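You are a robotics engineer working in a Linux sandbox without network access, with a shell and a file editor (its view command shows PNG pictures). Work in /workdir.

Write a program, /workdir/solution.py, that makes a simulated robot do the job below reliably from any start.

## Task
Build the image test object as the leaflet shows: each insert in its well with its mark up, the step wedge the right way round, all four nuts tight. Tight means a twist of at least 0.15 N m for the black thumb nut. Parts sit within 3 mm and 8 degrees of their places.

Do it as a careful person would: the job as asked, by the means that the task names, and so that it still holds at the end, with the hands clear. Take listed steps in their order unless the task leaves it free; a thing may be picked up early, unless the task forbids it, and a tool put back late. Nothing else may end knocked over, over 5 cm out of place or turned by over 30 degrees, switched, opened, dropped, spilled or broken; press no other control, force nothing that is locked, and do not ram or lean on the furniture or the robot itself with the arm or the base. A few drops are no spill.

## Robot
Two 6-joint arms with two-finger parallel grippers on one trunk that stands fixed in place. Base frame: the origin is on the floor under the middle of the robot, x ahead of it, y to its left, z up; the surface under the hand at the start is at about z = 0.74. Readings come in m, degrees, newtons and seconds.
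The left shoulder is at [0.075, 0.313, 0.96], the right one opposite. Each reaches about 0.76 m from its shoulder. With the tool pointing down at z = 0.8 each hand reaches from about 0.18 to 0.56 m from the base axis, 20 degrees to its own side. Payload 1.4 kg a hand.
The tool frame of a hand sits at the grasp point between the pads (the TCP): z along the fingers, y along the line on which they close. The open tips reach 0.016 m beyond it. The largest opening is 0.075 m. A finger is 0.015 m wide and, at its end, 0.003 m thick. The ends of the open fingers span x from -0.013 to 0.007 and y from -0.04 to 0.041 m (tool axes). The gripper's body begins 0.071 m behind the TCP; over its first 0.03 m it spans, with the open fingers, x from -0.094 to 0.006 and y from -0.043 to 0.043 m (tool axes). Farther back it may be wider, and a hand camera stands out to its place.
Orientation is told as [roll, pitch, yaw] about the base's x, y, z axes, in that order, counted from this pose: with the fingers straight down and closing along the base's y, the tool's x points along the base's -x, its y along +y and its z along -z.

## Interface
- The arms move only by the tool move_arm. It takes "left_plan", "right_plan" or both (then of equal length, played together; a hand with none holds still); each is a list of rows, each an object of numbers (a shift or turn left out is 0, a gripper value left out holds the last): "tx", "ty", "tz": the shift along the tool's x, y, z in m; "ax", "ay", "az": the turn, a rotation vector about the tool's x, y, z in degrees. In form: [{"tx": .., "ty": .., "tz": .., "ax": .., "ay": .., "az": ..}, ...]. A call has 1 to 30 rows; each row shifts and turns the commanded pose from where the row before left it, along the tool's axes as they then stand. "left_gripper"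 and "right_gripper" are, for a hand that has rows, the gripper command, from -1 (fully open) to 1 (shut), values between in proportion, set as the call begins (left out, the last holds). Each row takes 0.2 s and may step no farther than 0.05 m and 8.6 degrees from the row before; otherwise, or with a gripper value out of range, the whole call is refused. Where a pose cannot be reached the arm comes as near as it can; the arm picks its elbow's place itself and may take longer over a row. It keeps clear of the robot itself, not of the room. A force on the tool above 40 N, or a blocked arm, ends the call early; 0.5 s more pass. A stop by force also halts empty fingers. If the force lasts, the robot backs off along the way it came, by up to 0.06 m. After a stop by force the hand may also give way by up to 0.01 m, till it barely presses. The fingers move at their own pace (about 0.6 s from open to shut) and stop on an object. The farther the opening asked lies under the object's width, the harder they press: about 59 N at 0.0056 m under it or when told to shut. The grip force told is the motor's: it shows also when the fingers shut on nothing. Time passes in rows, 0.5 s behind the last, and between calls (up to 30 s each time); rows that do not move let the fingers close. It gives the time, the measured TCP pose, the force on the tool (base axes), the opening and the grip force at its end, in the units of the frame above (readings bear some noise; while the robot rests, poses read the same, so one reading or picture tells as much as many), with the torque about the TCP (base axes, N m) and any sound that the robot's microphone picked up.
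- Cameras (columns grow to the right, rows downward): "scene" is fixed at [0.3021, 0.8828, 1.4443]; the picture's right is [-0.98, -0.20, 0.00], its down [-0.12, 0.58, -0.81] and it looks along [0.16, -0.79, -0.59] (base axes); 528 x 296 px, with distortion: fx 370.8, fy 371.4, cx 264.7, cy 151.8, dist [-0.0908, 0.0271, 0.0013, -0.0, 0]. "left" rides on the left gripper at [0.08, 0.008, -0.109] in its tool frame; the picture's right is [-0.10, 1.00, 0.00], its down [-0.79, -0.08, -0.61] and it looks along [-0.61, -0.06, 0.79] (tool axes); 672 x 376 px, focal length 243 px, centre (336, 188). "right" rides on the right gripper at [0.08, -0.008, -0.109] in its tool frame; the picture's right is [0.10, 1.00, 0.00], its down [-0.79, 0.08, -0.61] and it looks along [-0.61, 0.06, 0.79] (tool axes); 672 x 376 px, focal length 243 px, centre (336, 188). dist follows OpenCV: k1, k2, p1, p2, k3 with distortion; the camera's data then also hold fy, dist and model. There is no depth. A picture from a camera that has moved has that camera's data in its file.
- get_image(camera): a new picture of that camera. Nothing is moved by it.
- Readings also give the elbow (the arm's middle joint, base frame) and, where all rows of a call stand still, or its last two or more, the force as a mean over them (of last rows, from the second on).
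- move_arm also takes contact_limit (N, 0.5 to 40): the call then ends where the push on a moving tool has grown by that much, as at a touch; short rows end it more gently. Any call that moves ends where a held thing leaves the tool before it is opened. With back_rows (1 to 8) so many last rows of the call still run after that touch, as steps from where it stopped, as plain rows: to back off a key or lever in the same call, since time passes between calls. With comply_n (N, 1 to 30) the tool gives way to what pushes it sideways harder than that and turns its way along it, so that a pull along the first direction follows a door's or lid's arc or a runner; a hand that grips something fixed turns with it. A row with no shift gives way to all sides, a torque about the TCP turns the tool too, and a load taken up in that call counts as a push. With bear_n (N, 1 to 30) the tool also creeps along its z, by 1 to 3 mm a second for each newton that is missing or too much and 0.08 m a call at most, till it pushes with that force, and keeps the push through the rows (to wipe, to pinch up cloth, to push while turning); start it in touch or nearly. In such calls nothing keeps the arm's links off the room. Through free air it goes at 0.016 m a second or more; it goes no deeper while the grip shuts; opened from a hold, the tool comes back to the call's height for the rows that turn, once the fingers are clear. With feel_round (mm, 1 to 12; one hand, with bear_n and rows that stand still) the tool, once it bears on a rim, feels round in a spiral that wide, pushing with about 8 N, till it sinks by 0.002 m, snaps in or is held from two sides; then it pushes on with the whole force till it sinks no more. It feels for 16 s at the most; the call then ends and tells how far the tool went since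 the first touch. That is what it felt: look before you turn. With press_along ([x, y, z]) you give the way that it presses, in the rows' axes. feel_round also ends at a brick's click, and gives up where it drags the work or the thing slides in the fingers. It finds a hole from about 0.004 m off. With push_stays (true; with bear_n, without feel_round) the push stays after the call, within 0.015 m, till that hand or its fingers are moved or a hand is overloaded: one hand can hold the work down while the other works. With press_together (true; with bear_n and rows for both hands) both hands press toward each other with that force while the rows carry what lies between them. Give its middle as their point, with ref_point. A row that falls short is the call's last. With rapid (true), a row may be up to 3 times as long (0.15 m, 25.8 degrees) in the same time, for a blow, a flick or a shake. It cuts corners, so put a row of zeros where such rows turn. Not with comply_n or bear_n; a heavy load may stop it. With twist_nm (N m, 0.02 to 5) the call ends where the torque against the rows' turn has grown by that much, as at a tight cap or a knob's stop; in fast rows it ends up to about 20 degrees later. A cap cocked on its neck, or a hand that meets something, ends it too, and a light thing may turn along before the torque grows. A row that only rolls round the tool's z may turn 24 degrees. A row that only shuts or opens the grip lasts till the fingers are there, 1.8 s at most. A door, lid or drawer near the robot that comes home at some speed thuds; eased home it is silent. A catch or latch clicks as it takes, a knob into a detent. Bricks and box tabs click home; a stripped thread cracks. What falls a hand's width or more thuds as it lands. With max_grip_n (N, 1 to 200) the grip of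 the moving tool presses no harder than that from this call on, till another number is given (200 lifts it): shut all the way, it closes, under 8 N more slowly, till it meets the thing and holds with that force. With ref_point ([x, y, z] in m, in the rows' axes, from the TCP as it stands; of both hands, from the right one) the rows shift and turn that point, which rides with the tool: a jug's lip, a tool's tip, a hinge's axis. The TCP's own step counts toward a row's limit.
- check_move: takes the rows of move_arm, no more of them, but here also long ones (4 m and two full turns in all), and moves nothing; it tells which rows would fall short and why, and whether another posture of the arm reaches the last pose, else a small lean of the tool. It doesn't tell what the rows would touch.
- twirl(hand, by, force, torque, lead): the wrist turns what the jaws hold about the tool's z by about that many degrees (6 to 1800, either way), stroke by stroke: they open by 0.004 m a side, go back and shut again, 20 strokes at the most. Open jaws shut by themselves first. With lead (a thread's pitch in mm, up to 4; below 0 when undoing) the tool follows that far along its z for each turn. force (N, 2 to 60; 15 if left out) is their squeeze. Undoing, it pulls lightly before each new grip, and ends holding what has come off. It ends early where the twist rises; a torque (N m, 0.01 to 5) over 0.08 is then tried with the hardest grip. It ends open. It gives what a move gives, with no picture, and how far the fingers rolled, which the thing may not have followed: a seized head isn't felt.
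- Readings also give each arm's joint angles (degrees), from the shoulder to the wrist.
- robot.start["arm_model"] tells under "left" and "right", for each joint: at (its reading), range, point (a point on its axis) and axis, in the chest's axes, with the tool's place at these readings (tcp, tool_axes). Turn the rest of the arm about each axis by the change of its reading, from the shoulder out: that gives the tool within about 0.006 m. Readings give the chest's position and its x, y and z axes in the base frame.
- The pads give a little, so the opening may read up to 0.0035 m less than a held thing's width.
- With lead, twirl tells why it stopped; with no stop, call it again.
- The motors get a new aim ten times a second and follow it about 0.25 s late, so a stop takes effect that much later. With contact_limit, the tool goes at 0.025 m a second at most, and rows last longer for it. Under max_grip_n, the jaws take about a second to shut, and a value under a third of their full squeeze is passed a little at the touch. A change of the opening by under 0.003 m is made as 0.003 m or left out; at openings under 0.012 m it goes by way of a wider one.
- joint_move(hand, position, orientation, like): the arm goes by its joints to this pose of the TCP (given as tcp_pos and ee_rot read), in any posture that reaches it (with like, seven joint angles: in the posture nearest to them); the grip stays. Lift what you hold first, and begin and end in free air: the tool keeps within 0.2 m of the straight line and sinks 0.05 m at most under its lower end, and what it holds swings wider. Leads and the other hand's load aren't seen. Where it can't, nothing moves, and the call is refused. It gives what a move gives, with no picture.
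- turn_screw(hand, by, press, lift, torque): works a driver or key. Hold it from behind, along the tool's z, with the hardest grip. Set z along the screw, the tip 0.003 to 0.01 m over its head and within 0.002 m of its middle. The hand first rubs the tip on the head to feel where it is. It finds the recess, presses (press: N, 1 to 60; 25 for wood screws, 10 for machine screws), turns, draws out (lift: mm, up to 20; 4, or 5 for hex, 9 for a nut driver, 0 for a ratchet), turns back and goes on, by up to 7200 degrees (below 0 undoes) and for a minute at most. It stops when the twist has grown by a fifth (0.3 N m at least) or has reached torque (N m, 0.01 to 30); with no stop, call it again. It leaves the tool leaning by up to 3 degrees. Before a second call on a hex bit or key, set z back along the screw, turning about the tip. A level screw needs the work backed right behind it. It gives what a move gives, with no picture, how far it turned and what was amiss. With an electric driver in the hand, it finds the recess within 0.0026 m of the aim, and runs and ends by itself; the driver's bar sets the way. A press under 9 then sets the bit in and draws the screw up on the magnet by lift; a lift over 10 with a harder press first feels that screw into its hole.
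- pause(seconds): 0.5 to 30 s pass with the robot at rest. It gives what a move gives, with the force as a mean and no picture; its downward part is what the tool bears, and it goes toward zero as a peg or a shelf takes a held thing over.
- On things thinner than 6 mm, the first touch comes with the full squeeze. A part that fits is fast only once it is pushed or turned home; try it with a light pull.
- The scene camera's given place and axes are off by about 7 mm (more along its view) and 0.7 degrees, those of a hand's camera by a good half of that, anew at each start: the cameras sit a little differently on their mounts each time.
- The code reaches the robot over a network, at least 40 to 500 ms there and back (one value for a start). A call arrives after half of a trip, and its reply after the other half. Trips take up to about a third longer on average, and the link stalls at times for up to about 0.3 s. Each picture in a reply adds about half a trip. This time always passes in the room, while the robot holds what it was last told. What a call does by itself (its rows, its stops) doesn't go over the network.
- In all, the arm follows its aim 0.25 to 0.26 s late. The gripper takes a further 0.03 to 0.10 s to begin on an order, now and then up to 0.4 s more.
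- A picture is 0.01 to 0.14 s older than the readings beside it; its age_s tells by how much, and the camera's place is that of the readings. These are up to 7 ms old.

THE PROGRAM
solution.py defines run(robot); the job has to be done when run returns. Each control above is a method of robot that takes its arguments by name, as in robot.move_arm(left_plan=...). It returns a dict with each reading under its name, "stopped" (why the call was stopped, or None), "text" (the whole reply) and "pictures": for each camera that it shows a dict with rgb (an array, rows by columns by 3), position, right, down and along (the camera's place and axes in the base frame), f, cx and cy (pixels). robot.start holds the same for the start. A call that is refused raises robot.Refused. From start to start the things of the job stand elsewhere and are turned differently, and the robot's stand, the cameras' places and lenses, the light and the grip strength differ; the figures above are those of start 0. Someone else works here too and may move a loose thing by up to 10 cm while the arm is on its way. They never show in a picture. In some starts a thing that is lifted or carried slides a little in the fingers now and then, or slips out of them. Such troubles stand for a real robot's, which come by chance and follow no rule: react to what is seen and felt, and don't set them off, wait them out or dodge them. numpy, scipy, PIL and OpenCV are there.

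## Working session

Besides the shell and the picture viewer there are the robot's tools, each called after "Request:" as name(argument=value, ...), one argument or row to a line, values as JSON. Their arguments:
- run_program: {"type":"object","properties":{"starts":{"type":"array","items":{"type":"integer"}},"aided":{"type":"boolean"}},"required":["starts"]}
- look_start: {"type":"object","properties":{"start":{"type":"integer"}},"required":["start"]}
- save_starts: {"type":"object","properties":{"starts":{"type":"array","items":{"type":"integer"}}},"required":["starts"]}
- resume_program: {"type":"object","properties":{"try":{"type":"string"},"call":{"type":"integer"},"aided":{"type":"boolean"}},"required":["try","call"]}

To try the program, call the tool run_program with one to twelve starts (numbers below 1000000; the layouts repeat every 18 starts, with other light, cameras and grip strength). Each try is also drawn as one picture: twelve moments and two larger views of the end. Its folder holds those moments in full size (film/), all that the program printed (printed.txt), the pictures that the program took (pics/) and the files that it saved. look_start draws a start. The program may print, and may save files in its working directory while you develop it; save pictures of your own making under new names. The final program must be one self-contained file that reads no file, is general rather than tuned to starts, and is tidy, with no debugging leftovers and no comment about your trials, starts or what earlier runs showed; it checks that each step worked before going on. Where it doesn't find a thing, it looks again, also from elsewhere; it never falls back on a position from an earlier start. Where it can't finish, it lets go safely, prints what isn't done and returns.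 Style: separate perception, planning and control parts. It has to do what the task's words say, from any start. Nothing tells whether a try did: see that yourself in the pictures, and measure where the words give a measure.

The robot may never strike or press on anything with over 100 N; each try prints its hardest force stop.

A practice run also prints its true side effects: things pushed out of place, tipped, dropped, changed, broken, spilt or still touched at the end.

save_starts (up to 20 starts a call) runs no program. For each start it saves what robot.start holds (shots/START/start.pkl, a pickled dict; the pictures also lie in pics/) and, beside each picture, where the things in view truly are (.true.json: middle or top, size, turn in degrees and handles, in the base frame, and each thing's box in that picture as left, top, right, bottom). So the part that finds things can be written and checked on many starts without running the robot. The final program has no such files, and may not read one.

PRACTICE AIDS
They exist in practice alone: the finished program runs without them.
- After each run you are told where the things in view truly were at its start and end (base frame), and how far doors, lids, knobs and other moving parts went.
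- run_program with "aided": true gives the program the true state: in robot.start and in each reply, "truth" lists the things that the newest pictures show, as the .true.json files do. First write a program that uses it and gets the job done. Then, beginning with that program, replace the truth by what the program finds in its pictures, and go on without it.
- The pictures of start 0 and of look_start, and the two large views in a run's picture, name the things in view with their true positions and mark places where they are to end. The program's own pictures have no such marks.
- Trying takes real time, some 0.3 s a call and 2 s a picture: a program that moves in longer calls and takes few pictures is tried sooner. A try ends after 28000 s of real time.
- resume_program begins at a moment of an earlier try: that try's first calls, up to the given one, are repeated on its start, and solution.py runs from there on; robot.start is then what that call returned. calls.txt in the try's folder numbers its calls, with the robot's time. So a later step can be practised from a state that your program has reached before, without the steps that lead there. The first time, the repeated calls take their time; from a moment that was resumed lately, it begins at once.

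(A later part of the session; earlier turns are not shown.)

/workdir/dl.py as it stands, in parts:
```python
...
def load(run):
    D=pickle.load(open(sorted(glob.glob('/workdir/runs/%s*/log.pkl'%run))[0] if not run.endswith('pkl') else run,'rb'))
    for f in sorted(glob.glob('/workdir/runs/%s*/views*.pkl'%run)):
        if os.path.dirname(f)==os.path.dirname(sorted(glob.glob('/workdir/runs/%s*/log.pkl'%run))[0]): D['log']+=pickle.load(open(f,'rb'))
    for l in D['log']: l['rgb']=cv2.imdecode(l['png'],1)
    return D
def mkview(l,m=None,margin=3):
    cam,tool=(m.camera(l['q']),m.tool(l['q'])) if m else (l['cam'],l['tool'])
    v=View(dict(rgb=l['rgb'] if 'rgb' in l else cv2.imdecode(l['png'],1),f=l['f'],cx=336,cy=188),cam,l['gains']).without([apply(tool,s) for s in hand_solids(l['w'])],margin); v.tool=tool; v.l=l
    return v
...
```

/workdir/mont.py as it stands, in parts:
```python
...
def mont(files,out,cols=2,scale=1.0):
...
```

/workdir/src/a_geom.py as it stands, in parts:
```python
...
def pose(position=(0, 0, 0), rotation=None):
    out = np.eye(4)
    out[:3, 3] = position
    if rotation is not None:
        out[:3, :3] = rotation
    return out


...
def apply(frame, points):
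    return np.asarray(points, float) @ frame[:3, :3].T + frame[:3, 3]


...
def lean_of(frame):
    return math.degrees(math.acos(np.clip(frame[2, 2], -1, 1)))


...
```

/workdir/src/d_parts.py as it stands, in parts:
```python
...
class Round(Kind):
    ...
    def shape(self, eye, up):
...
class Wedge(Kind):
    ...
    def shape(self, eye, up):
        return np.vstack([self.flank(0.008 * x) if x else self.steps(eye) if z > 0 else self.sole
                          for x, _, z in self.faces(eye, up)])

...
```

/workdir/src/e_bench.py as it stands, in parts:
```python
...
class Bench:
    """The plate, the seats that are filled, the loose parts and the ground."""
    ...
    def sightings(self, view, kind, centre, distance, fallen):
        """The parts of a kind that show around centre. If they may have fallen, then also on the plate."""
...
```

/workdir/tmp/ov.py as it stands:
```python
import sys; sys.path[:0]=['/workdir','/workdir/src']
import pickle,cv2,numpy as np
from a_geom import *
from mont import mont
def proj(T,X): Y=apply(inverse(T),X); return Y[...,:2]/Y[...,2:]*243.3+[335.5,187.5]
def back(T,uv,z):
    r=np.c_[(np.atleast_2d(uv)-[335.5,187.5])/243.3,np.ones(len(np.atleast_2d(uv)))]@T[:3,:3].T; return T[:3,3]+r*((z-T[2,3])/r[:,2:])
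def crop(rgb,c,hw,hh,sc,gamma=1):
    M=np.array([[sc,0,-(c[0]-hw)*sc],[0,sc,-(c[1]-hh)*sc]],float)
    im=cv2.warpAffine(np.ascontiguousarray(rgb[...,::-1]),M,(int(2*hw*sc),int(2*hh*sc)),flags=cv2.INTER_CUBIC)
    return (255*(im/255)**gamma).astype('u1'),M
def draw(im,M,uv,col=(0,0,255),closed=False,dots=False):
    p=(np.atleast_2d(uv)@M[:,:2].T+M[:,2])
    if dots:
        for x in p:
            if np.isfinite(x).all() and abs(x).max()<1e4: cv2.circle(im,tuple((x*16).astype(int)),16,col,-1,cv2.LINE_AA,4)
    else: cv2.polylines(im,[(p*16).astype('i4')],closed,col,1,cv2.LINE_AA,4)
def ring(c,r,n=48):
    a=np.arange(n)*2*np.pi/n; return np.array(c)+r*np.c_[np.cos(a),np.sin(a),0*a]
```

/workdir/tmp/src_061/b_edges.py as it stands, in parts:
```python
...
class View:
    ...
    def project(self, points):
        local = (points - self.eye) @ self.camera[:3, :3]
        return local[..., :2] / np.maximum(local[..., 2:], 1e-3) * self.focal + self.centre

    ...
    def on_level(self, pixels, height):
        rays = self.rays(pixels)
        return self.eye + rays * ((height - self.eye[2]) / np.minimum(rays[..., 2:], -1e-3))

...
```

```bash
cd /workdir; cat src/i_job.py
```

```text
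from h_arm import *
# ----------------------------------------------------------------------------
# Control: the job
# ----------------------------------------------------------------------------

TOUR = [(75, 0.19, 0), (25, 0.15, 0), (10, 0.16, 35), (-25, 0.2, 0), (-75, 0.17, 0)]
SURVEY = [(0.3, 0.1, 0.27, 0), (0.3, 0.33, 0.25, 0), (0.48, 0.27, 0.22, 55), (0.6, 0.37, 0.2, 0),
          (0.6, 0.17, 0.2, 0), (0.48, 0.27, 0.22, -55)]
OVER_STUDS = STUD_HEIGHT + 0.008
CLEAR_HEIGHT = PLATE_TOP + 0.07
NUT_GRIP, NUT_OPENING = 25, NUT.width + 0.016
SNUG, TIGHT = 0.24, 0.33


class Job:
    """Builds the test object.

    toured holds where the plate lay when each arm was last calibrated, and berth where it was last brought.
    """

    def __init__(self, robot):
        self.arms = {arm.model: arm for arm in (Arm(robot, "right"), Arm(robot, "left"))}
        self.bench, self.toured, self.berth, self.done, self.active = Bench(), {}, None, [], None

    # Looking around

    def park(self, arm):
        if np.abs(arm.joints - PARK).max() > 5:
            arm.travel(PARK, self.bench.blocks())

    def use(self, arm):
        """Gets the other arm out of the way, and this one calibrated where the plate now lies."""
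        for other in self.arms.values():
            if other is not arm:
                self.park(other)
        self.active = arm
        if plate_shift(self.toured[arm], self.bench.plate) > 0.06:
            self.tour(arm)
        return arm

    def look_at(self, arm, target, height, swing, tilt=0):
        """A view of target; None if the arm cannot give one."""
        blocks = self.bench.blocks()
        joints = viewpoint(arm.model, blocks, target, height, swing, tilt)
        if joints is None:
            return None
        with contextlib.suppress(OutOfReach):
            arm.travel(joints, blocks, None if arm.held else OPEN)
        return arm.find_held(arm.look()) if arm.held else arm.look()

    def tour(self, arm):
        """Calibrates an arm by views of the plate from several sides, and returns these.

        The other arm's tour tells where the plate lies, unless it has moved since.
        """
        bench, model = self.bench, arm.model
        anchor = next((plate for other, plate in self.toured.items()
                       if other is not arm and plate_shift(plate, bench.plate) < 0.06), None)
        for _ in range(3):
            sightings, views = [], []
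            for swing, height, tilt in TOUR:
                view = self.look_at(arm, bench.plate[:3, 3], height, swing, tilt)
                fit = view and bench.track_plate(view)
                if fit:
                    sightings.append((arm.joints, inverse(view.camera) @ fit.pose, fit.deviation))
                    bench.plate = model.calibrate(sightings, anchor)
                    views.append(view)
            if len(views) > 2 and model.misfit < 1.6:
                break
            anchor = None
        else:
            raise Setback(f"the {arm.hand} arm could not be calibrated")
        for view, (joints, _, _) in zip(views, sightings):
            view.camera = model.camera(joints)
        model.known += [(sighting, bench.plate) for sighting in sightings]
        self.toured[arm] = bench.plate
        return views

    def survey(self, arm):
        views = [self.look_at(arm, np.array([x, arm.model.side * y, TABLE]), height, swing)
                 for x, y, height, swing in SURVEY]
        return list(filter(None, views))

    def get_bearings(self):
        bench, views = self.bench, []
        for arm, other in itertools.permutations(self.arms.values()):
            self.park(other)
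            self.active = arm
            for swing in (30, -10, 60):
                arm.travel(viewpoint(arm.model, bench.blocks(), WORK_CENTRE, 0.27, swing), bench.blocks())
                if arm.tune_camera() and bench.track_plate(arm.look(), 0.2):
                    break
            else:
                raise Setback("the pink plate was not found")
            views += self.tour(arm) + self.survey(arm)
        for view in views:
            bench.ground.add(view)
        bench.ground.clear(bench.plate)
        bench.observe(views)
        for kind in KINDS:
            self.search(kind, next((part.pose[:3, 3] for part in bench.likeliest(kind)), WORK_CENTRE))

    def find_plate(self, arm):
        """Finds the plate from where the hand is, or else from elsewhere; tells whether it lies as it did."""
        bench, before, joints = self.bench, self.bench.plate, arm.joints
        if not bench.track_plate(arm.find_held(arm.look()) if arm.held else arm.look()):
            views = (self.look_at(arm, before[:3, 3], 0.22, swing) for swing in (0, 50, -50))
            if not any(view and bench.track_plate(view) for view in views):
                raise Setback("the pink plate was lost from sight")
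        still = plate_shift(before, bench.plate) < 0.012
        if still and arm.joints is not joints:
            arm.travel(joints, bench.blocks())
        return still

    def approach(self, arm, goal, width=None):
        """Goes to the tool pose that goal gives over the plate, and follows the plate if it has moved."""
        for _ in range(3):
            arm.travel(goal(), self.bench.blocks(), width)
            if self.find_plate(arm):
                return
        raise Setback("the pink plate does not lie still")

    # The plate

    def bring_plate(self):
        """Slides the plate to where the arms reach all its open seats, unless it still lies there."""
        if self.berth is not None and plate_shift(self.berth, self.bench.plate) < 0.025:
            return
        for _ in range(5):
            places = plate_route(self.bench, self.arms)
            choice = places and choose_haul(self.bench, self.arms, places)
            if not choice:
                break
            self.haul(self.use(self.arms[choice[0]]), *choice[1:])
        self.berth = self.bench.plate

    def haul(self, arm, handle, hold, plates):
        """Takes the plate by a handle and slides it. By a web, the hand also bears some of its weight."""
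        bench, opening, planned = self.bench, handle.width + 0.017, self.bench.plate
        self.approach(arm, lambda: shifted(bench.plate @ hold, UP * (OVER_STUDS + WELL_DEPTH)), opening)
        arm.slide(shifted(bench.plate @ hold, UP * (handle.height - handle.grip + 0.008)), free=True)
        if not self.find_plate(arm) or plate_shift(planned, bench.plate) > 0.02:
            raise Setback("the pink plate has moved")
        start = bench.plate @ hold
        arm.slide(shifted(start, UP * (handle.height - handle.grip + 0.006)), start, pace=0.005)
        arm.close(40)
        if not arm.holds(handle.width):
            raise Setback(f"the fingers missed the {handle.name}")
        tools = [shifted(plate @ hold, UP * (bench.plate[2, 3] - PLATE_TOP)) for plate in plates]
        steps = np.diff([tool[:3, 3] for tool in [start] + tools], axis=0)
        pushes = 2.5 * steps / np.maximum(np.linalg.norm(steps, axis=1, keepdims=True), 0.003)
        try:
            arm.trace(tools, push=pushes + 3.5 * UP * (handle is WEB), relax=False)
        finally:
            arm.release(opening)
            bench.plate = levelled(arm.tool @ inverse(hold), PLATE_TOP)
            arm.rise(0.06)
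            self.find_plate(arm)

    # Taking and putting

    def plan(self, parts, seat):
        """The first of some parts that can be taken, and how: the arm, the opening, the grasp, and
        where to set the part down if it cannot go straight to its seat."""
        for room, part in itertools.product((TAKING, TAKING / 2), parts):
            choice = (choose_righting(self.bench, self.arms, part, room) if part.fallen
                      else choose_grasp(self.bench, self.arms, part, seat, room))
            if choice:
                return part, self.arms[choice[0]], part.kind.across(choice[1]) + room, *choice[1:]
        for part in parts:
            part.doubt()
        raise Setback(f"no {seat.kind.name} can be reached" if parts else f"no {seat.kind.name} was found")

    def take(self, seat):
        """Picks up a part for a seat. Returns the arm, and where to set the part down if it must be."""
        bench, kind = self.bench, seat.kind
        parts = sorted(bench.likeliest(kind), key=lambda part: apart(part.pose, bench.plate))
        for _ in range(4):
            part, arm, opening, grasp, spot = self.plan(parts, seat)
            planned, over = part.pose, UP * headroom(kind, part.pose, part.pose @ grasp)
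            self.use(arm).travel(shifted(planned @ grasp, over + 0.012 * UP), bench.blocks(), opening)
            if not bench.confirm(arm.look(), part) and part.doubts < 2:
                part.doubt()
                raise Setback(f"the {kind.name} is not where it was")
            if apart(part.pose, planned) < 0.013 and np.linalg.norm(difference(part.pose, planned)[3:]) < 10:
                break
        else:
            raise Setback(f"the {kind.name} does not lie still")
        width = kind.across(grasp)
        self.straddle(arm, part.pose @ grasp, over, width)
        arm.close()
        if not arm.holds(width):
            part.doubt()
            raise Setback(f"the fingers missed the {kind.name}")
        arm.held, arm.grip = part, inverse(arm.tool) @ part.pose
        arm.grip[1, 3] = -arm.grip[1, 2] * (kind.grip + 0.005 - kind.height / 2) * (not part.fallen)
        bench.parts.remove(part)
        return arm, spot

    @staticmethod
    def straddle(arm, tool, over, width):
        """Lowers the open fingers around a part. Where they land on something, they try
        to either side if the part barely fits between them, and then with a smaller opening."""
        arm.slide(shifted(tool, over + 0.008 * UP), tool, pace=0.008, free=True)
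        for step in (0.002, -0.004, 0.006, -0.008) if width + LEAVING > OPEN else ():
            if arm.tool[2, 3] > tool[2, 3] + 0.005:
                tool = tool @ pose((0, step, 0))
                arm.slide(shifted(tool, over + 0.006 * UP), tool, pace=0.006)
        if arm.tool[2, 3] > tool[2, 3] + 0.003:
            arm.slide(shifted(tool, -0.001 * UP), pace=0.003, width=width + LEAVING)

    def let_go(self, arm):
        """Opens the fingers a little and lifts them clear of the part, which it returns."""
        part, kind, frame = arm.held, arm.held.kind, arm.tool @ arm.grip
        part.pose, part.views, part.seat = kind.settled(frame), [], None
        arm.release(arm.held_width + LEAVING)
        arm.rise(headroom(kind, frame, arm.tool) + 0.018)
        return part

    def set_down(self, arm, spot):
        """Sets the held part on the table."""
        arm.travel(shifted(spot @ inverse(arm.grip), UP * 0.015), self.bench.blocks())
        arm.slide(shifted(spot @ inverse(arm.grip), -0.003 * UP), pace=0.006)
        self.bench.parts.append(self.let_go(arm))

    def seated_tool(self, arm, seat):
        """The tool's pose with the held part home in a seat."""
        bench, kind, frame = self.bench, seat.kind, self.bench.home(seat)
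        if kind is NUT:
            spin = stroke(arm.model, frame, bench.blocks())[1] - bearing(inverse(arm.grip)[:3, 1]) + 90
        else:
            spin = choose_spin(arm.model, kind, arm.grip, frame, bench.blocks())
        if spin is None:
            raise Setback(f"the {kind.name} cannot be put in as it is held")
        return lambda rise=0.0: shifted(spun(bench.plate @ seat.frame, spin) @ inverse(arm.grip), rise * UP)

    def put(self, arm, seat):
        """Lowers the held part into its seat."""
        kind, tool = seat.kind, self.seated_tool(arm, seat)
        high = max(OVER_STUDS - seat.frame[2, 3] + kind.height / 2, seat.depth + 0.009)
        for attempt in range(4 if kind is NUT else 3):
            self.approach(arm, lambda: tool(high))
            arm.slide(tool(seat.depth + 0.007), tool(seat.depth + 0.004), free=True)
            arm.press([tool(seat.depth + rise / 1000) for rise in (2.5, 1, -0.5, -1.5, -2, -2, -2, -2)],
                      np.array([0, 0, 0, 1, 4, 7, 10, 11]) / 1000)
            if self.screw(arm, seat, tool, attempt > 0) if kind is NUT else self.sink(arm, seat, tool):
                return
        raise Setback(f"the {kind.name} did not go in")

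    def sink(self, arm, seat, tool):
        """Feels round where the part may bear on a rim, and takes it home once it is in; tells whether it is."""
        def rise():
            return arm.tool[2, 3] - tool()[2, 3]

        def feel_round():
            arm.press([shifted(tool(rise()), 0.006 * share * heading(1440 * share))
                       for share in np.linspace(0, 1, 30)], 0.008)

        if rise() > seat.depth - 0.005 or seat.kind is WEDGE:
            feel_round()
        if rise() > seat.depth - 0.004:
            return False
        if rise() > 0.001:
            arm.slide(shifted(arm.tool, -UP * (rise() + 0.004)), pace=0.008)
        if rise() > 0.003:
            feel_round()
        return rise() < 0.004 and apart(arm.tool, tool()) < 0.007

    def screw(self, arm, seat, tool, seek):
        """Gives the nut a first turn, with seek after feeling round for the stud; tells whether the thread holds it."""
        frame = self.bench.plate @ seat.frame
        _, first, last = stroke(arm.model, self.bench.home(seat), self.bench.blocks())
        down = tool(arm.tool[2, 3] - tool()[2, 3])
        if seek:
            arm.press([shifted(down, 0.004 * math.sin(math.pi * share) * heading(1080 * share))
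                       for share in np.linspace(0, 1, 20)], 0.01)
        arm.press(rolls(down, frame, last - first), 0.011, rapid=True)
        before = arm.tool
        arm.slide(shifted(before, 0.012 * UP), pace=0.006)
        threaded = arm.tool[2, 3] - before[2, 3] < 0.0043 + 0.001 * arm.load
        if threaded:
            arm.slide(before)
        return threaded

    def inspect(self, arm, seat):
        """Makes sure that a seat's part is home, if need be by looking from elsewhere too.

        A part that is not there, or sits badly and is no nut, leaves the seat open again.
        """
        bench, seen, lodgings = self.bench, False, []
        for swing in (None, 40, -40):
            view = arm.look() if swing is None else self.look_at(arm, (bench.plate @ seat.frame)[:3, 3], 0.15, swing)
            if view and bench.track_plate(view):
                seen, lodging = True, bench.lodging(view, seat)
                lodgings += [] if lodging is None else [lodging]
                if lodgings and np.median([seat.flaw(lodging) for lodging in lodgings]) < 1:
                    return
        if seen and not (lodgings and seat.kind is NUT):
            bench.filled.remove(seat)
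            bench.parts += [Part(seat.kind, bench.plate @ seat.frame @ lodging, 1.0, seat) for lodging in lodgings[:1]]
            seat.play *= 1.5
        raise Setback(f"the {seat.kind.name} is not home in its seat")

    # The nuts

    @contextlib.contextmanager
    def at_nut(self, arm, seat, share):
        """Has the open fingers around the nut on a stud, so far through a stroke, and lifts them off afterwards.

        Gives the tool's pose, the nut's frame and the angle of a stroke.
        """
        bench = self.bench
        _, first, last = stroke(arm.model, bench.home(seat), bench.blocks())
        grasp = seat.frame @ grasp_pose(NUT, first + share * (last - first), 0)
        self.approach(arm, lambda: shifted(bench.plate @ grasp, 0.028 * UP), NUT_OPENING)
        arm.slide(shifted(bench.plate @ grasp, 0.024 * UP), bench.plate @ grasp, free=True)
        yield bench.plate @ grasp, bench.plate @ seat.frame, last - first
        arm.release(NUT_OPENING)
        arm.rise(0.03)

    def run_down(self, arm, seat):
        """Turns the nut on a stud in quick strokes till it resists."""
        with self.at_nut(arm, seat, 0) as (tool, frame, angle), contextlib.suppress(Setback):
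            onward = rolls(tool, frame, angle)
            for _ in range(16):
                arm.close(NUT_GRIP)
                if not arm.holds(NUT.width) or arm.twist(onward, 0.004, SNUG, rapid=True):
                    break
                arm.trace([arm.tool] + rolls(onward[-1], frame, -angle), width=NUT_OPENING, rapid=True, relax=False)

    def pull_tight(self, arm, seat):
        """Turns the nut on a stud slowly, with the hardest grip, till it stands the twist."""
        with self.at_nut(arm, seat, 0.5) as (_, frame, _):
            arm.close(200)
            tight = arm.twist([rolls(arm.tool, frame, -angle)[-1] for angle in range(1, 29)], 0.0, TIGHT)
            if not (tight and arm.holds(NUT.width)):
                raise Setback("the nut is not tight yet")

    def tighten(self, seat):
        """Tightens the nut on a stud, with the arm at work unless the other does it much more easily."""
        frame, blocks = self.bench.home(seat), self.bench.blocks()
        arm = self.use(self.arms[min(self.arms, key=lambda model: stroke(model, frame, blocks)[0]
                                     - (model is self.active.model))])
        self.run_down(arm, seat)
        self.inspect(arm, seat)
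        self.pull_tight(arm, seat)

    # Setbacks

    def close_ups(self, point):
        arm = min(self.arms.values(), key=lambda arm: arm.model.distance(point))
        return [(arm, point * (1, 1, 0) + UP * TABLE, 0.19, swing) for swing in (0, 60, -60)]

    def search(self, kind, near):
        """Looks for parts of a kind till none is missing: around a point, then all over the table,
        and more closely at whatever it has only glimpsed."""
        bench, examined = self.bench, []
        stops = self.close_ups(near) + [
            (self.arms[model], np.array([x, model.side * y, TABLE]), height - 0.03, swing + 20)
            for model in sorted(self.arms, key=lambda model: model.distance(near)) for x, y, height, swing in SURVEY]
        while stops and len(bench.likeliest(kind)) < bench.missing(kind):
            arm, *stop = stops.pop(0)
            view = self.look_at(self.use(arm), *stop)
            if view:
                bench.track_plate(view)
                bench.observe([view], fallen=True)
            for part in bench.parts:
                if part.kind is kind and view in part.views and part not in examined + bench.likeliest(kind):
                    examined.append(part)
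                    stops[:0] = self.close_ups(part.pose[:3, 3])[:2]

    def free_hand(self, arm):
        """Sets down what the fingers still hold, and lifts them clear."""
        bench = self.bench
        if arm.held and arm.holds(arm.held_width):
            kind = arm.held.kind
            frame = kind.settled(arm.tool @ arm.grip)
            hands = [(arm.model, 180 - lean_of(arm.tool))]
            for spot, spin in itertools.product(itertools.islice(free_spots(bench, kind, hands, [frame[:3, 3]]), 8),
                                                (0, 45, -45, 90, -90)):
                goal = kind.resting(spun(spot, spin) @ pose(rotation=frame[:3, :3]), TABLE)
                if effort(arm.model, goal @ inverse(arm.grip), arm.held_width + LEAVING, bench.blocks()) < math.inf:
                    return self.set_down(arm, goal)
            raise Setback(f"there is no room to set the {kind.name} down")
        arm.release(np.clip(arm.width + LEAVING, 0.02, OPEN))
        if arm.tool[2, 3] < CLEAR_HEIGHT - 0.005:
            arm.rise(CLEAR_HEIGHT - arm.tool[2, 3])

    def recover(self, seat):
        """Frees the hand after a setback and looks for a part that is lost, first in its seat."""
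        bench, arm, kind = self.bench, self.active, seat.kind
        tool = arm.tool
        self.free_hand(arm)
        if len(bench.likeliest(kind)) < bench.missing(kind) and apart(tool, bench.plate @ seat.frame) < 0.08:
            if seat not in bench.filled:
                bench.filled.append(seat)
                with contextlib.suppress(Setback):
                    self.inspect(arm, seat)
        self.search(kind, tool[:3, 3])

    # The steps

    def fill(self, seat):
        """Brings a part into a seat, or else to where it can be taken for that."""
        if not self.bench.likeliest(seat.kind):
            self.search(seat.kind, WORK_CENTRE)
        arm, spot = self.take(seat)
        if spot is None:
            self.put(arm, seat)
            self.let_go(arm)
            self.bench.filled.append(seat)
        else:
            self.set_down(arm, spot)

    def finish(self, seat):
        if seat.kind is NUT:
            self.tighten(seat)
        else:
            self.inspect(self.active, seat)
        self.done.append(seat)

    def complete(self, seat):
        """Works on a seat till it is done, and recovers from setbacks."""
        troubled = False
        for _ in range(16):
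            try:
                if troubled:
                    self.recover(seat)
                troubled = False
                self.bring_plate()
                if seat not in self.bench.filled:
                    self.fill(seat)
                if seat in self.bench.filled:
                    self.finish(seat)
                    return
            except Setback as setback:
                print(f"Trying again: {setback}.")
                troubled = True
        raise Setback(f"the {seat.kind.name} could not be put in")

    def withdraw(self):
        """Lets go safely and takes both hands away."""
        for step, arm in itertools.product((self.free_hand, self.park), self.arms.values()):
            with contextlib.suppress(Setback):
                step(arm)

    def steps(self):
        return [self.get_bearings] + [functools.partial(self.complete, seat) for seat in self.bench.seats]


def run(robot):
    job = Job(robot)
    try:
        for step in job.steps():
            step()
    except Setback as setback:
        print(f"Giving up: {setback}.")
    finally:
        job.withdraw()
    left = [seat.kind.name for seat in job.bench.seats if seat not in job.done]
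    print(f"Not done: {', '.join(left)}." if left else "The test object is built and its nuts are tight.")
```

```bash
cd /workdir; cat src/h_arm.py; cat tmp/w8.py tmp/w1.py tmp/dev_solution.py; cat xw
```

```text
from g_plan import *
# ----------------------------------------------------------------------------
# Control: one arm
# ----------------------------------------------------------------------------

PARK = np.array([-25.0, 15, 90, 70, 90, 0])
GRIP_FORCE = 30


class Setback(Exception):
    """A step did not work."""


class OutOfReach(Setback):
    """An arm cannot take a pose."""


class Arm:
    """Moves an arm along joint paths, making up for the friction and the softness of its joints.

    lags holds how far each joint trails its command, going down and going up. held is the part
    in the fingers and grip its pose in the tool frame.
    """

    def __init__(self, robot, hand):
        self.robot, self.hand, self.model = robot, hand, ArmModel(robot.start, hand)
        self.lags = np.array([[-0.33, -0.7, -0.45, -0.35, -0.45, -0.42], [0.27, 0.7, 0.35, 0.4, 0.45, 0.42]])
        self.gains, self.held, self.grip = np.ones(3), None, None
        self.read(robot.start)
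        self.anchor()

    def read(self, reply):
        """Takes the joints from a reply, refined by the tool pose, which is told more finely."""
        self.reply, self.width = reply, reply[self.hand + "_grip_width"]
        joints = np.array(reply[self.hand + "_joint angles"])[JOINTS]
        tool, jacobian = self.model.chain.jacobian(joints)
        weights = np.array([1000.0] * 3 + [1] * 3)
        system = np.vstack([jacobian * weights[:, None], np.eye(6)])
        wanted = np.r_[difference(read_pose(reply, self.hand), tool) * weights, np.zeros(6)]
        self.joints = joints + np.linalg.lstsq(system, wanted, rcond=None)[0]

    @property
    def tool(self):
        return self.model.tool(self.joints)

    @property
    def held_width(self):
        return self.held.kind.across(inverse(self.grip))

    @property
    def load(self):
        """The force that pulls the tool down."""
        return -self.reply[self.hand + "_contact_force"][2]

    def anchor(self):
        """Sets the commanded pose to the present one, so that it is known exactly."""
        reply, hand = self.reply, self.hand
        self.command, self.adrift = read_pose(reply, hand), False
        with contextlib.suppress(self.robot.Refused):
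            self.read(self.robot.joint_move(hand=hand, position=list(reply[hand + "_tcp_pos"]),
                                            orientation=list(reply[hand + "_ee_rot"]),
                                            like=list(reply[hand + "_joint angles"])))

    def commands(self, path, pushes, relax):
        """Joint commands that lead the path by friction and by the forces to be exerted.

        With relax they end where friction holds the joints from both sides. Also gives the way
        that each joint last went.
        """
        middle, band = self.lags.mean(0), np.diff(self.lags, axis=0)[0] / 2
        load = UP * (self.held.kind.weight if self.held else 0)
        commands, ways = [], np.zeros(6)
        for before, joints, push in zip([self.joints] + path, path, np.broadcast_to(pushes, (len(path), 3))):
            ways = np.where(np.abs(joints - before) > 0.01, np.sign(joints - before), ways)
            commands.append(joints + middle + band * ways + self.model.lean(joints, push + load))
        return commands + [commands[-1], commands[-1] - band * ways] * relax, ways

    def rows(self, commands, scale):
        """The rows for joint commands, rounded as the robot rounds them, with the poses they give."""
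        rows, reached = [], self.command
        for joints in commands:
            start, goal = reached, self.model.chain.forward(joints)
            whole = difference(goal, start)
            count = int(max(np.linalg.norm(whole[:3]) / 0.049, np.linalg.norm(whole[3:]) / 8.5) / scale) + 1
            for part in range(1, count + 1):
                step = inverse(reached) @ nudged(start, whole * part / count)
                shift, spin = np.round(step[:3, 3], 4), np.round(turn_of(step[:3, :3]), 2)
                reached = reached @ pose(shift, turn(spin))
                rows.append((dict(zip(("tx", "ty", "tz", "ax", "ay", "az"), np.r_[shift, spin].tolist())), reached))
        return rows

    def send(self, rows, width, **options):
        if width is not None:
            options[self.hand + "_gripper"] = float(np.clip(1 - 2 * width / OPEN, -1, 1))
        for first in range(0, len(rows), 30):
            plan, poses = zip(*rows[first:first + 30])
            try:
                self.read(self.robot.move_arm(**{self.hand + "_plan": list(plan)}, **options))
            except self.robot.Refused as refusal:
                raise Setback(f"a move was refused ({refusal})") from refusal
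            self.command = poses[-1]
            if self.reply["stopped"] or "out of reach" in self.reply["text"]:
                self.command, self.adrift = read_pose(self.reply, self.hand), True
                raise Setback((self.reply["stopped"] or self.out_of_reach()).split(";")[0])
        if self.held and not self.holds(self.held_width):
            raise Setback(f"the {self.held.kind.name} has left the fingers")

    def play(self, path, width=None, push=0.0, relax=True, free=False, **options):
        """Follows a joint path. From a path through free air it learns the joints' lags."""
        commands, ways = self.commands(path, push, relax)
        self.send(self.rows(commands, 3 if options.get("rapid") else 1), width, **options)
        if free:
            self.lags += 0.5 * np.clip(path[-1] - self.joints, -0.4, 0.4) * [ways < 0, ways > 0]

    def slide(self, *tools, pace=0.01, **options):
        """Goes straight from one tool pose to the next."""
        path = [self.joints]
        for tool in tools:
            path += line(self.model, path[-1], tool, pace) or self.out_of_reach()
        self.play(path[1:], **options)

    def rise(self, height):
        """Goes straight up, or by the shoulder alone where the arm cannot."""
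        tool = self.tool
        swing = np.eye(6)[1] * math.degrees(height / self.model.distance(tool[:3, 3]))
        path = lift(self.model, self.joints, tool[2, 3] + height, 0.015)
        self.play(path[1:] if path else [self.joints - swing * share for share in eased(height / 0.015)])

    def trace(self, tools, **options):
        """Goes through tool poses, one to a row."""
        self.play(follow(self.model, self.joints, tools) or self.out_of_reach(), **options)

    def press(self, tools, depths, **options):
        """Goes through tool poses and bears straight down on each, as if to go so much deeper."""
        give = self.model.chain.jacobian(self.joints)[1][2] @ self.model.lean(self.joints, UP)
        self.trace(tools, push=np.outer(depths, -UP / give), relax=False, **options)

    def twist(self, tools, depth, torque, **options):
        """Presses through tool poses that turn what the fingers hold; tells whether that resisted with a torque."""
        try:
            self.press(tools, depth, twist_nm=torque, **options)
        except Setback as setback:
            if "torque grew" in str(setback):
                return True
            raise
        return False

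    def travel(self, goal, blocks, width=None):
        """Goes over all blocks to some joint angles or to a tool pose."""
        joints = goal if goal.ndim == 1 else self.model.solve(goal)
        if joints is None:
            self.out_of_reach()
        if self.adrift:
            self.anchor()
        points = hand_points(round(max(self.width, width or 0), 2))
        if self.held:
            points = np.vstack([points, apply(self.grip, self.held.kind.bulk)])
        self.play(route(self.model, self.joints, joints, points, blocks), width, free=True)

    def out_of_reach(self):
        raise OutOfReach(f"the {self.hand} arm does not reach there")

    def holds(self, width):
        return abs(self.width + 0.001 - width) < 0.0035

    def close(self, force=GRIP_FORCE):
        self.send([({"tz": 0.0}, self.command)], 0.0, max_grip_n=force)

    def release(self, width):
        """Stops pressing on what the fingers hold, then opens them."""
        self.held = None
        self.play([self.joints], relax=False)
        self.send([({"tz": 0.0}, self.command)], width)

    def picture(self):
        return self.robot.get_image(camera=self.hand)["pictures"][self.hand]

    def look(self, picture=None):
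        view = View(picture or self.picture(), self.model.camera(self.joints), self.gains)
        return view.without([apply(self.tool, solid) for solid in hand_solids(self.width)], 3)

    def tune_camera(self):
        """Finds the camera's colour cast and its place on the hand; tells whether the fingers showed."""
        picture = self.picture()
        self.gains = self.gains * colour_gains(self.look(picture))
        return self.model.find_fingers([self.robot.start["pictures"][self.hand], picture], self.width)

    def find_held(self, view):
        """Corrects the grip by how the held part shows; returns the view without that part."""
        kind, frame = self.held.kind, self.tool @ self.grip
        axes = turn((0, 0, bearing(self.tool[:3, 1]) - 90))
        trials = [(Sighting(view, kind, guess, [0.0007, 0.0005, 0.0025, 0.5, kind.sway, 3], axes=axes,
                            start=shifted(guess, axes @ (x, 0, z))), 1.2 if guess is frame else 1)
                  for guess in [frame] + kind.slips(frame) for x, z in box((0, 0.002, -0.002), (0, -0.003, -0.006))]
        best, _ = max(trials, key=lambda trial: trial[0].score * trial[1])
        if best.quality > 0.5:
            self.grip = inverse(self.tool) @ kind.turned_like(best.pose, frame)
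        return view.without([] if kind is COVER else [apply(self.tool @ self.grip, kind.corners)], 2)
from dl import *
from multiprocessing import Pool
# detection of the wedge in all close views; args: run patterns
def one(f):
    A=pickle.load(open(f,'rb')); out=[]; cnt={}
    for l in A:
        if l['held']=='step wedge' or not l['t'] or not l['vis'] or l['plate'] is None or 9 in l['filled'] and l['run']<'062' or 'tour' in l['tag'] or 'bearings' in l['tag'] and 'survey' not in l['tag']: continue
        t=l['t']; c=np.array(t['centre']); v=mkview(l); px=v.project(c); key=(l['run'],tuple(t['centre']),t['tilt'])
        if not(40<px[0]<630 and 25<px[1]<200) or np.linalg.norm(c-v.eye)>.3 or v.hidden[int(px[1]),int(px[0])]: continue
        cnt[key]=cnt.get(key,0)+1
        if cnt[key]>(N if l['run']>'062' else 3): continue
        b=Bench(); b.plate=l['plate']; b.filled=[b.seats[i] for i in l['filled'] if i!=9]; t0=time.time()
        S=b.sightings(v,WEDGE,v.on_level(v.centre*(1,.6),TABLE),0.2,True)
        near=[s for s in S if np.linalg.norm(s.pose[:3,3]-c)<.04]
        out.append((key,l['i'],[(s.pose,s.quality,s.score) for s in near],[(s.pose,s.quality) for s in S if s not in near and s.range<.38 and .17<s.pose[0,3]<.7],time.time()-t0))
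    return out
N=6
F=[f for p in sys.argv[1:] for f in sorted(glob.glob('/tmp/w/%s*.pkl'%p))]
import multiprocessing as mp
with mp.get_context('fork').Pool(2) as P: R=sum(P.map(one,F,1),[])
K={}
for r in R: K.setdefault(r[0],[]).append(r)
tot=[0,0,0]
for k,rs in K.items():
    s=[]; bad=False
    for r in rs:
        if not r[2]: s.append('%d:-'%r[1]); tot[1]+=1; continue
        p,q,sc=r[2][0]; ok=abs(lean_of(p)-k[2])<22 and np.linalg.norm(p[:3,3]-k[1])<.022; tot[0 if ok else 2]+=1; bad|=not ok
        s.append('%d:%s%.0f/%.0f'%(r[1],'' if ok else '!',lean_of(p),q*100))
    if k[2]>3 or bad or k[1][2]>.76: print(k[0][:3],k[0][9:],k[1][2],k[2],*s)
print('ok,none,wrong',tot,'false',[(r[0][0][9:],r[1],round(lean_of(p)),round(float(q),2)) for r in R for p,q in r[3]],'time',np.mean([r[4] for r in R]))
# repeated wedge drops
C=json.load(open('/workdir/tmp/cfg.json'))
rng=np.random.default_rng(int(robot.start['pictures']['scene']['rgb'].sum())+C.get('seed',0)) if not C.get('run') else np.random.default_rng(C.get('seed',0))
b=job.bench
if not C.get('run'):
    for k,step in list(enumerate(job.steps()))[:C.get('first',10)]: step()
    job.bring_plate(); checkpoint(job,10)
seat=b.seats[9]; home=b.likeliest(WEDGE)[0].pose
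def wtruth():
    d=robot.get_image(camera='scene'); return next((t for t in d.get('truth') or [] if 'wedge' in t['name']),None)
def report(arm,at):
    t=None
    for sw in (0,60,-60):
        job.look_at(arm,at*(1,1,0)+UP*TABLE,0.19,sw)
        t=next((t for t in LAST['get_image'].get('truth') or [] if 'wedge' in t['name']),t)
        if t: at=np.array(t['centre'])
    return t
for n in range(C.get('n',6)):
    troubled=n>0; ok=False
    for tr in range(C.get('tries',7)):
        try:
            if troubled: job.recover(seat)
            troubled=False
            if seat in b.filled:
                b.filled.remove(seat); b.parts.append(Part(WEDGE,b.plate@seat.frame,1.0,seat))
            arm,spot=job.take(seat)
            if arm.held.fallen: job.set_down(arm,spot); note('X righting move'); continue
            ok=True; break
        except Setback as e: note('X setback',e); troubled=True
    if not ok: note('X STUCK'); break
    try:
        if spot is None and apart(arm.tool,b.plate)>0.15: goal=job.seated_tool(arm,seat)(0.04)
        elif spot is not None and apart(arm.tool,spot)>0.1: goal=shifted(spot@inverse(arm.grip),UP*.015)
        else:
            goal=next(g for g in (shifted(pose((rng.uniform(.28,.48),arm.model.side*rng.uniform(.15,.4),.79),arm.tool[:3,:3]),0) for _ in range(200)) if arm.model.solve(g,elbow=30) is not None)
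        CH.update(step=10,drops={10},rng=rng); arm.travel(goal,b.blocks()); note('X no drop'); CH['drops']=set()
    except Setback as e:
        at=arm.tool[:3,3]; CH['drops']=set(); job.free_hand(arm); t=report(arm,at); note('X DROP',n,at*100,t and (t['centre'],t['yaw'],t['tilt'],t['foot_top_z']),'view',len(LOG))
import sys, glob, json, traceback; sys.path[:0]=['/workdir','/workdir/src']
import devlog
from devlog import *
def run(robot):
    C=json.load(open('/workdir/tmp/cfg.json')); robot=Spy(robot); first=0
    if C.get('run'):
        first=C['ck']; job=restore(glob.glob('/workdir/runs/%s*/ck%02d.pkl'%(C['run'],first))[0],robot)
    else: job=Job(robot)
    JOB[0]=job
    if 'drops' in C: chaos_plan(robot,C)
    try:
        if C.get('script'): exec(open('/workdir/tmp/'+C['script']+'.py').read(),dict(globals(),job=job,robot=robot)); return
        for k,step in list(enumerate(job.steps()))[first:C.get('stop',99)]:
            chaos_step(job,k); step(); checkpoint(job,k+1)
        if C.get('probe'): probe(job)
    except Exception as e:
        note(traceback.format_exc()); print('FAILED',repr(e))
    finally:
        if not C.get('stop') and not C.get('script'): job.withdraw(); final(job)
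        save(start=robot.start)
#!/bin/sh
for d in /workdir/runs/$1_*; do echo == ${d##*/}; grep -E " X |STOPPED|Trace|Error" $d/dev.txt | sed 's/  */ /g; s/ [0-9]*s\] X/]/; s/setback //; s/the step wedge//; s/step wedge//; s/DROP \(.\) \[[^]]*\]/\nDROP\1/; s/, \[0.7[0-9]*, 0.[0-9]*\])//' | tr '\n' ' ' | sed 's/DROP/\n DROP/g'; echo; done
```

```bash
cd /workdir; ls /tmp/w | wc -l; ls /tmp/w | head -50; (time ./r w8 0) 2>&1 | tail -70
```

```text
49
038_start0.pkl
038_start1.pkl
038_start16.pkl
038_start2.pkl
038_start3.pkl
038_start4.pkl
039_start15.pkl
039_start5.pkl
039_start6.pkl
039_start7.pkl
039_start8.pkl
046_start11098.pkl
046_start13116.pkl
046_start14125.pkl
046_start15134.pkl
046_start16143.pkl
046_start17152.pkl
046_start18161.pkl
046_start271828.pkl
046_start31415.pkl
046_start777.pkl
046_start8071.pkl
046_start999999.pkl
048_start20000.pkl
048_start20001.pkl
048_start20002.pkl
048_start20003.pkl
048_start20004.pkl
048_start20005.pkl
048_start20006.pkl
048_start20007.pkl
056_start318093.pkl
056_start320110.pkl
056_start70002.pkl
056_start72019.pkl
056_start76053.pkl
056_start82104.pkl
056_start90172.pkl
056_start92189.pkl
062_start13.pkl
062_start3.pkl
062_start424102.pkl
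062_start8.pkl
063_start1.pkl
063_start14.pkl
063_start3.pkl
063_start8.pkl
all.pkl
lod.pk
038 0 0.758 0 19:!0/89 22:!0/80 41:-
038 2 0.758 0 18:0/96 21:0/92 30:!0/60
062 13 0.748 90 62:90/92 63:90/86 64:90/72 65:90/90 66:90/84 67:90/81
062 3 0.748 90 73:90/85 74:90/83 75:90/75 76:90/83 77:90/86 79:90/87
062 424102 0.769 90 78:90/79 79:90/88 80:90/94 81:90/91 82:90/83 83:85/89
062 424102 0.769 90 86:90/85 87:90/90 88:- 89:- 90:90/84 91:90/96
062 424102 0.769 90 102:90/93 103:90/91 104:90/91 105:90/82
062 424102 0.769 90 106:90/86 107:90/80 108:85/86 109:90/77
062 8 0.754 96 62:90/73 63:97/90 64:90/87 65:90/78 66:95/92 67:94/92
062 8 0.748 90 82:90/91 83:90/92
062 8 0.748 90 84:90/73 85:90/80 86:90/93 88:90/80 89:90/81 90:90/96
062 8 0.754 50 92:50/76 93:- 94:57/82 95:60/81 96:- 97:-
063 1 0.77 128 60:- 61:- 62:- 63:- 64:- 65:-
063 14 0.769 90 74:90/87 75:87/74 76:90/82 77:90/90 78:90/87 79:86/74
063 14 0.769 90 93:86/78 94:90/82 95:84/82 96:90/83 97:90/73 98:86/84
063 14 0.748 90 99:90/86
063 14 0.754 0 101:0/73 102:0/73 103:0/84 104:0/88 105:!169/92 107:0/85
063 14 0.77 168 122:169/95 123:167/87 124:166/75 125:166/74 126:169/97 127:170/86
063 3 0.769 90 62:90/83 63:90/84 64:- 65:- 66:90/88 67:90/81
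063 3 0.775 0 91:0/77 92:0/81 93:0/82 94:0/90 95:0/75 96:0/82
063 3 0.77 168 104:- 105:167/91 106:166/76
063 8 0.769 90 70:90/87 71:90/83 72:90/83 73:90/81 74:90/90 75:85/88
063 8 0.748 90 89:90/86
063 8 0.748 90 92:90/87 93:90/86 94:90/89 95:90/90
063 8 0.748 90 96:90/92
063 8 0.748 90 99:90/93 100:90/93 101:90/86 102:90/91
063 8 0.748 90 103:90/93
063 8 0.767 158 105:160/96 106:159/86 107:157/94 108:161/85 109:159/72 110:160/97
063 8 0.766 158 152:161/86 153:153/79 154:162/95 176:- 177:-
ok,none,wrong [293, 39, 4] false [('0', 19, 135, 0.76), ('0', 22, 166, 0.77), ('1', 23, 166, 0.94), ('2', 18, 152, 0.76), ('2', 18, 166, 0.79), ('320110', 20, 156, 0.72), ('70002', 19, 156, 0.78), ('82104', 20, 157, 0.75), ('92189', 32, 137, 0.9), ('13', 32, 139, 0.82), ('424102', 86, 54, 0.76), ('8', 84, 155, 0.77), ('8', 85, 90, 0.72), ('3', 70, 0, 0.58), ('3', 75, 0, 0.58), ('3', 80, 170, 0.72), ('3', 83, 167, 0.83), ('8', 90, 64, 0.81), ('8', 105, 129, 0.94)] time 2.924858882313683

real	9m8.925s
user	16m38.603s
sys	0m1.745s
```

```bash
cd /workdir; cat tmp/w3.py
```

```text
from dl import *
ims=[]
for a in sys.argv[1:]:
    r,idx=a.split(':'); A=pickle.load(open('/tmp/w/%s.pkl'%r,'rb'))
    for i in map(int,idx.split(',')):
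        l=A[i]; v=mkview(l); c=np.array(l['t']['centre']); sp=[0.006]*3+[15,15,20]
        S=[Sighting(v,WEDGE,g,sp) for G in WEDGE.guesses(v,c,0.05,PLATE_TOP if c[2]>.764 else None) if np.linalg.norm(G[0][0][:3,3]-c)<.035 for g in G[2]]
        im,M=crop(cv2.imdecode(l['png'],1),v.project(c),70,62,2.7)
        if S:
            s=max(S,key=lambda s:s.score); f=Fit([v],lambda e:WEDGE.shape(e,s.pose[2,:3]),s.pose,sp,reaches=(2,)); p=v.project(apply(f.pose,f.matches[0].local))
            draw(im,M,p[f.agree>.5],(0,200,0),dots=True); draw(im,M,p[f.agree<=.5],(0,0,255),dots=True)
            cv2.putText(im,'%d l%.0f q%.2f c%.2f sc%.0f %s'%(i,lean_of(s.pose),s.quality,s.colour,s.score,s.good),(3,12),0,.45,(255,255,0))
        ims.append(im)
mont(ims,'tmp/m.png',4,1)
```

```bash
cd /workdir; cat > tmp/w9.py <<'E'
from dl import *
ims=[]
for a in sys.argv[1:]:
    r,idx=a.split(':'); A=pickle.load(open('/tmp/w/%s.pkl'%r,'rb'))
    for i in map(int,idx.split(',')):
        l=A[i]; v=mkview(l); c=np.array(l['t']['centre'])
        b=Bench(); b.plate=l['plate']; b.filled=[b.seats[i] for i in l['filled'] if i!=9]
        for s in b.sightings(v,WEDGE,v.on_level(v.centre*(1,.6),TABLE),0.2,True):
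            if np.linalg.norm(s.pose[:3,3]-c)<.04 or s.range>.38: continue
            im,M=crop(cv2.imdecode(l['png'],1),v.project(s.pose[:3,3]),70,62,2.0)
            f=Fit([v],lambda e:WEDGE.shape(e,s.pose[2,:3]),s.pose,[0.006]*3+[15,15,20],reaches=(2,)); p=v.project(apply(f.pose,f.matches[0].local))
            draw(im,M,p[f.agree>.5],(0,200,0),dots=True); draw(im,M,p[f.agree<=.5],(0,0,255),dots=True)
            cv2.putText(im,'%d l%.0f q%.2f c%.2f sc%.0f r%.2f'%(i,lean_of(s.pose),s.quality,s.colour,s.score,s.range),(3,12),0,.45,(255,255,0))
            ims.append(im)
mont(ims,'tmp/m.png',5,1)
E
./r w9 038_start0:19,22 038_start1:23 038_start2:18 056_start92189:32 062_start13:32 062_start424102:86 062_start8:84,85 063_start3:80,83 063_start8:90,105
```

```text
(no output)
```

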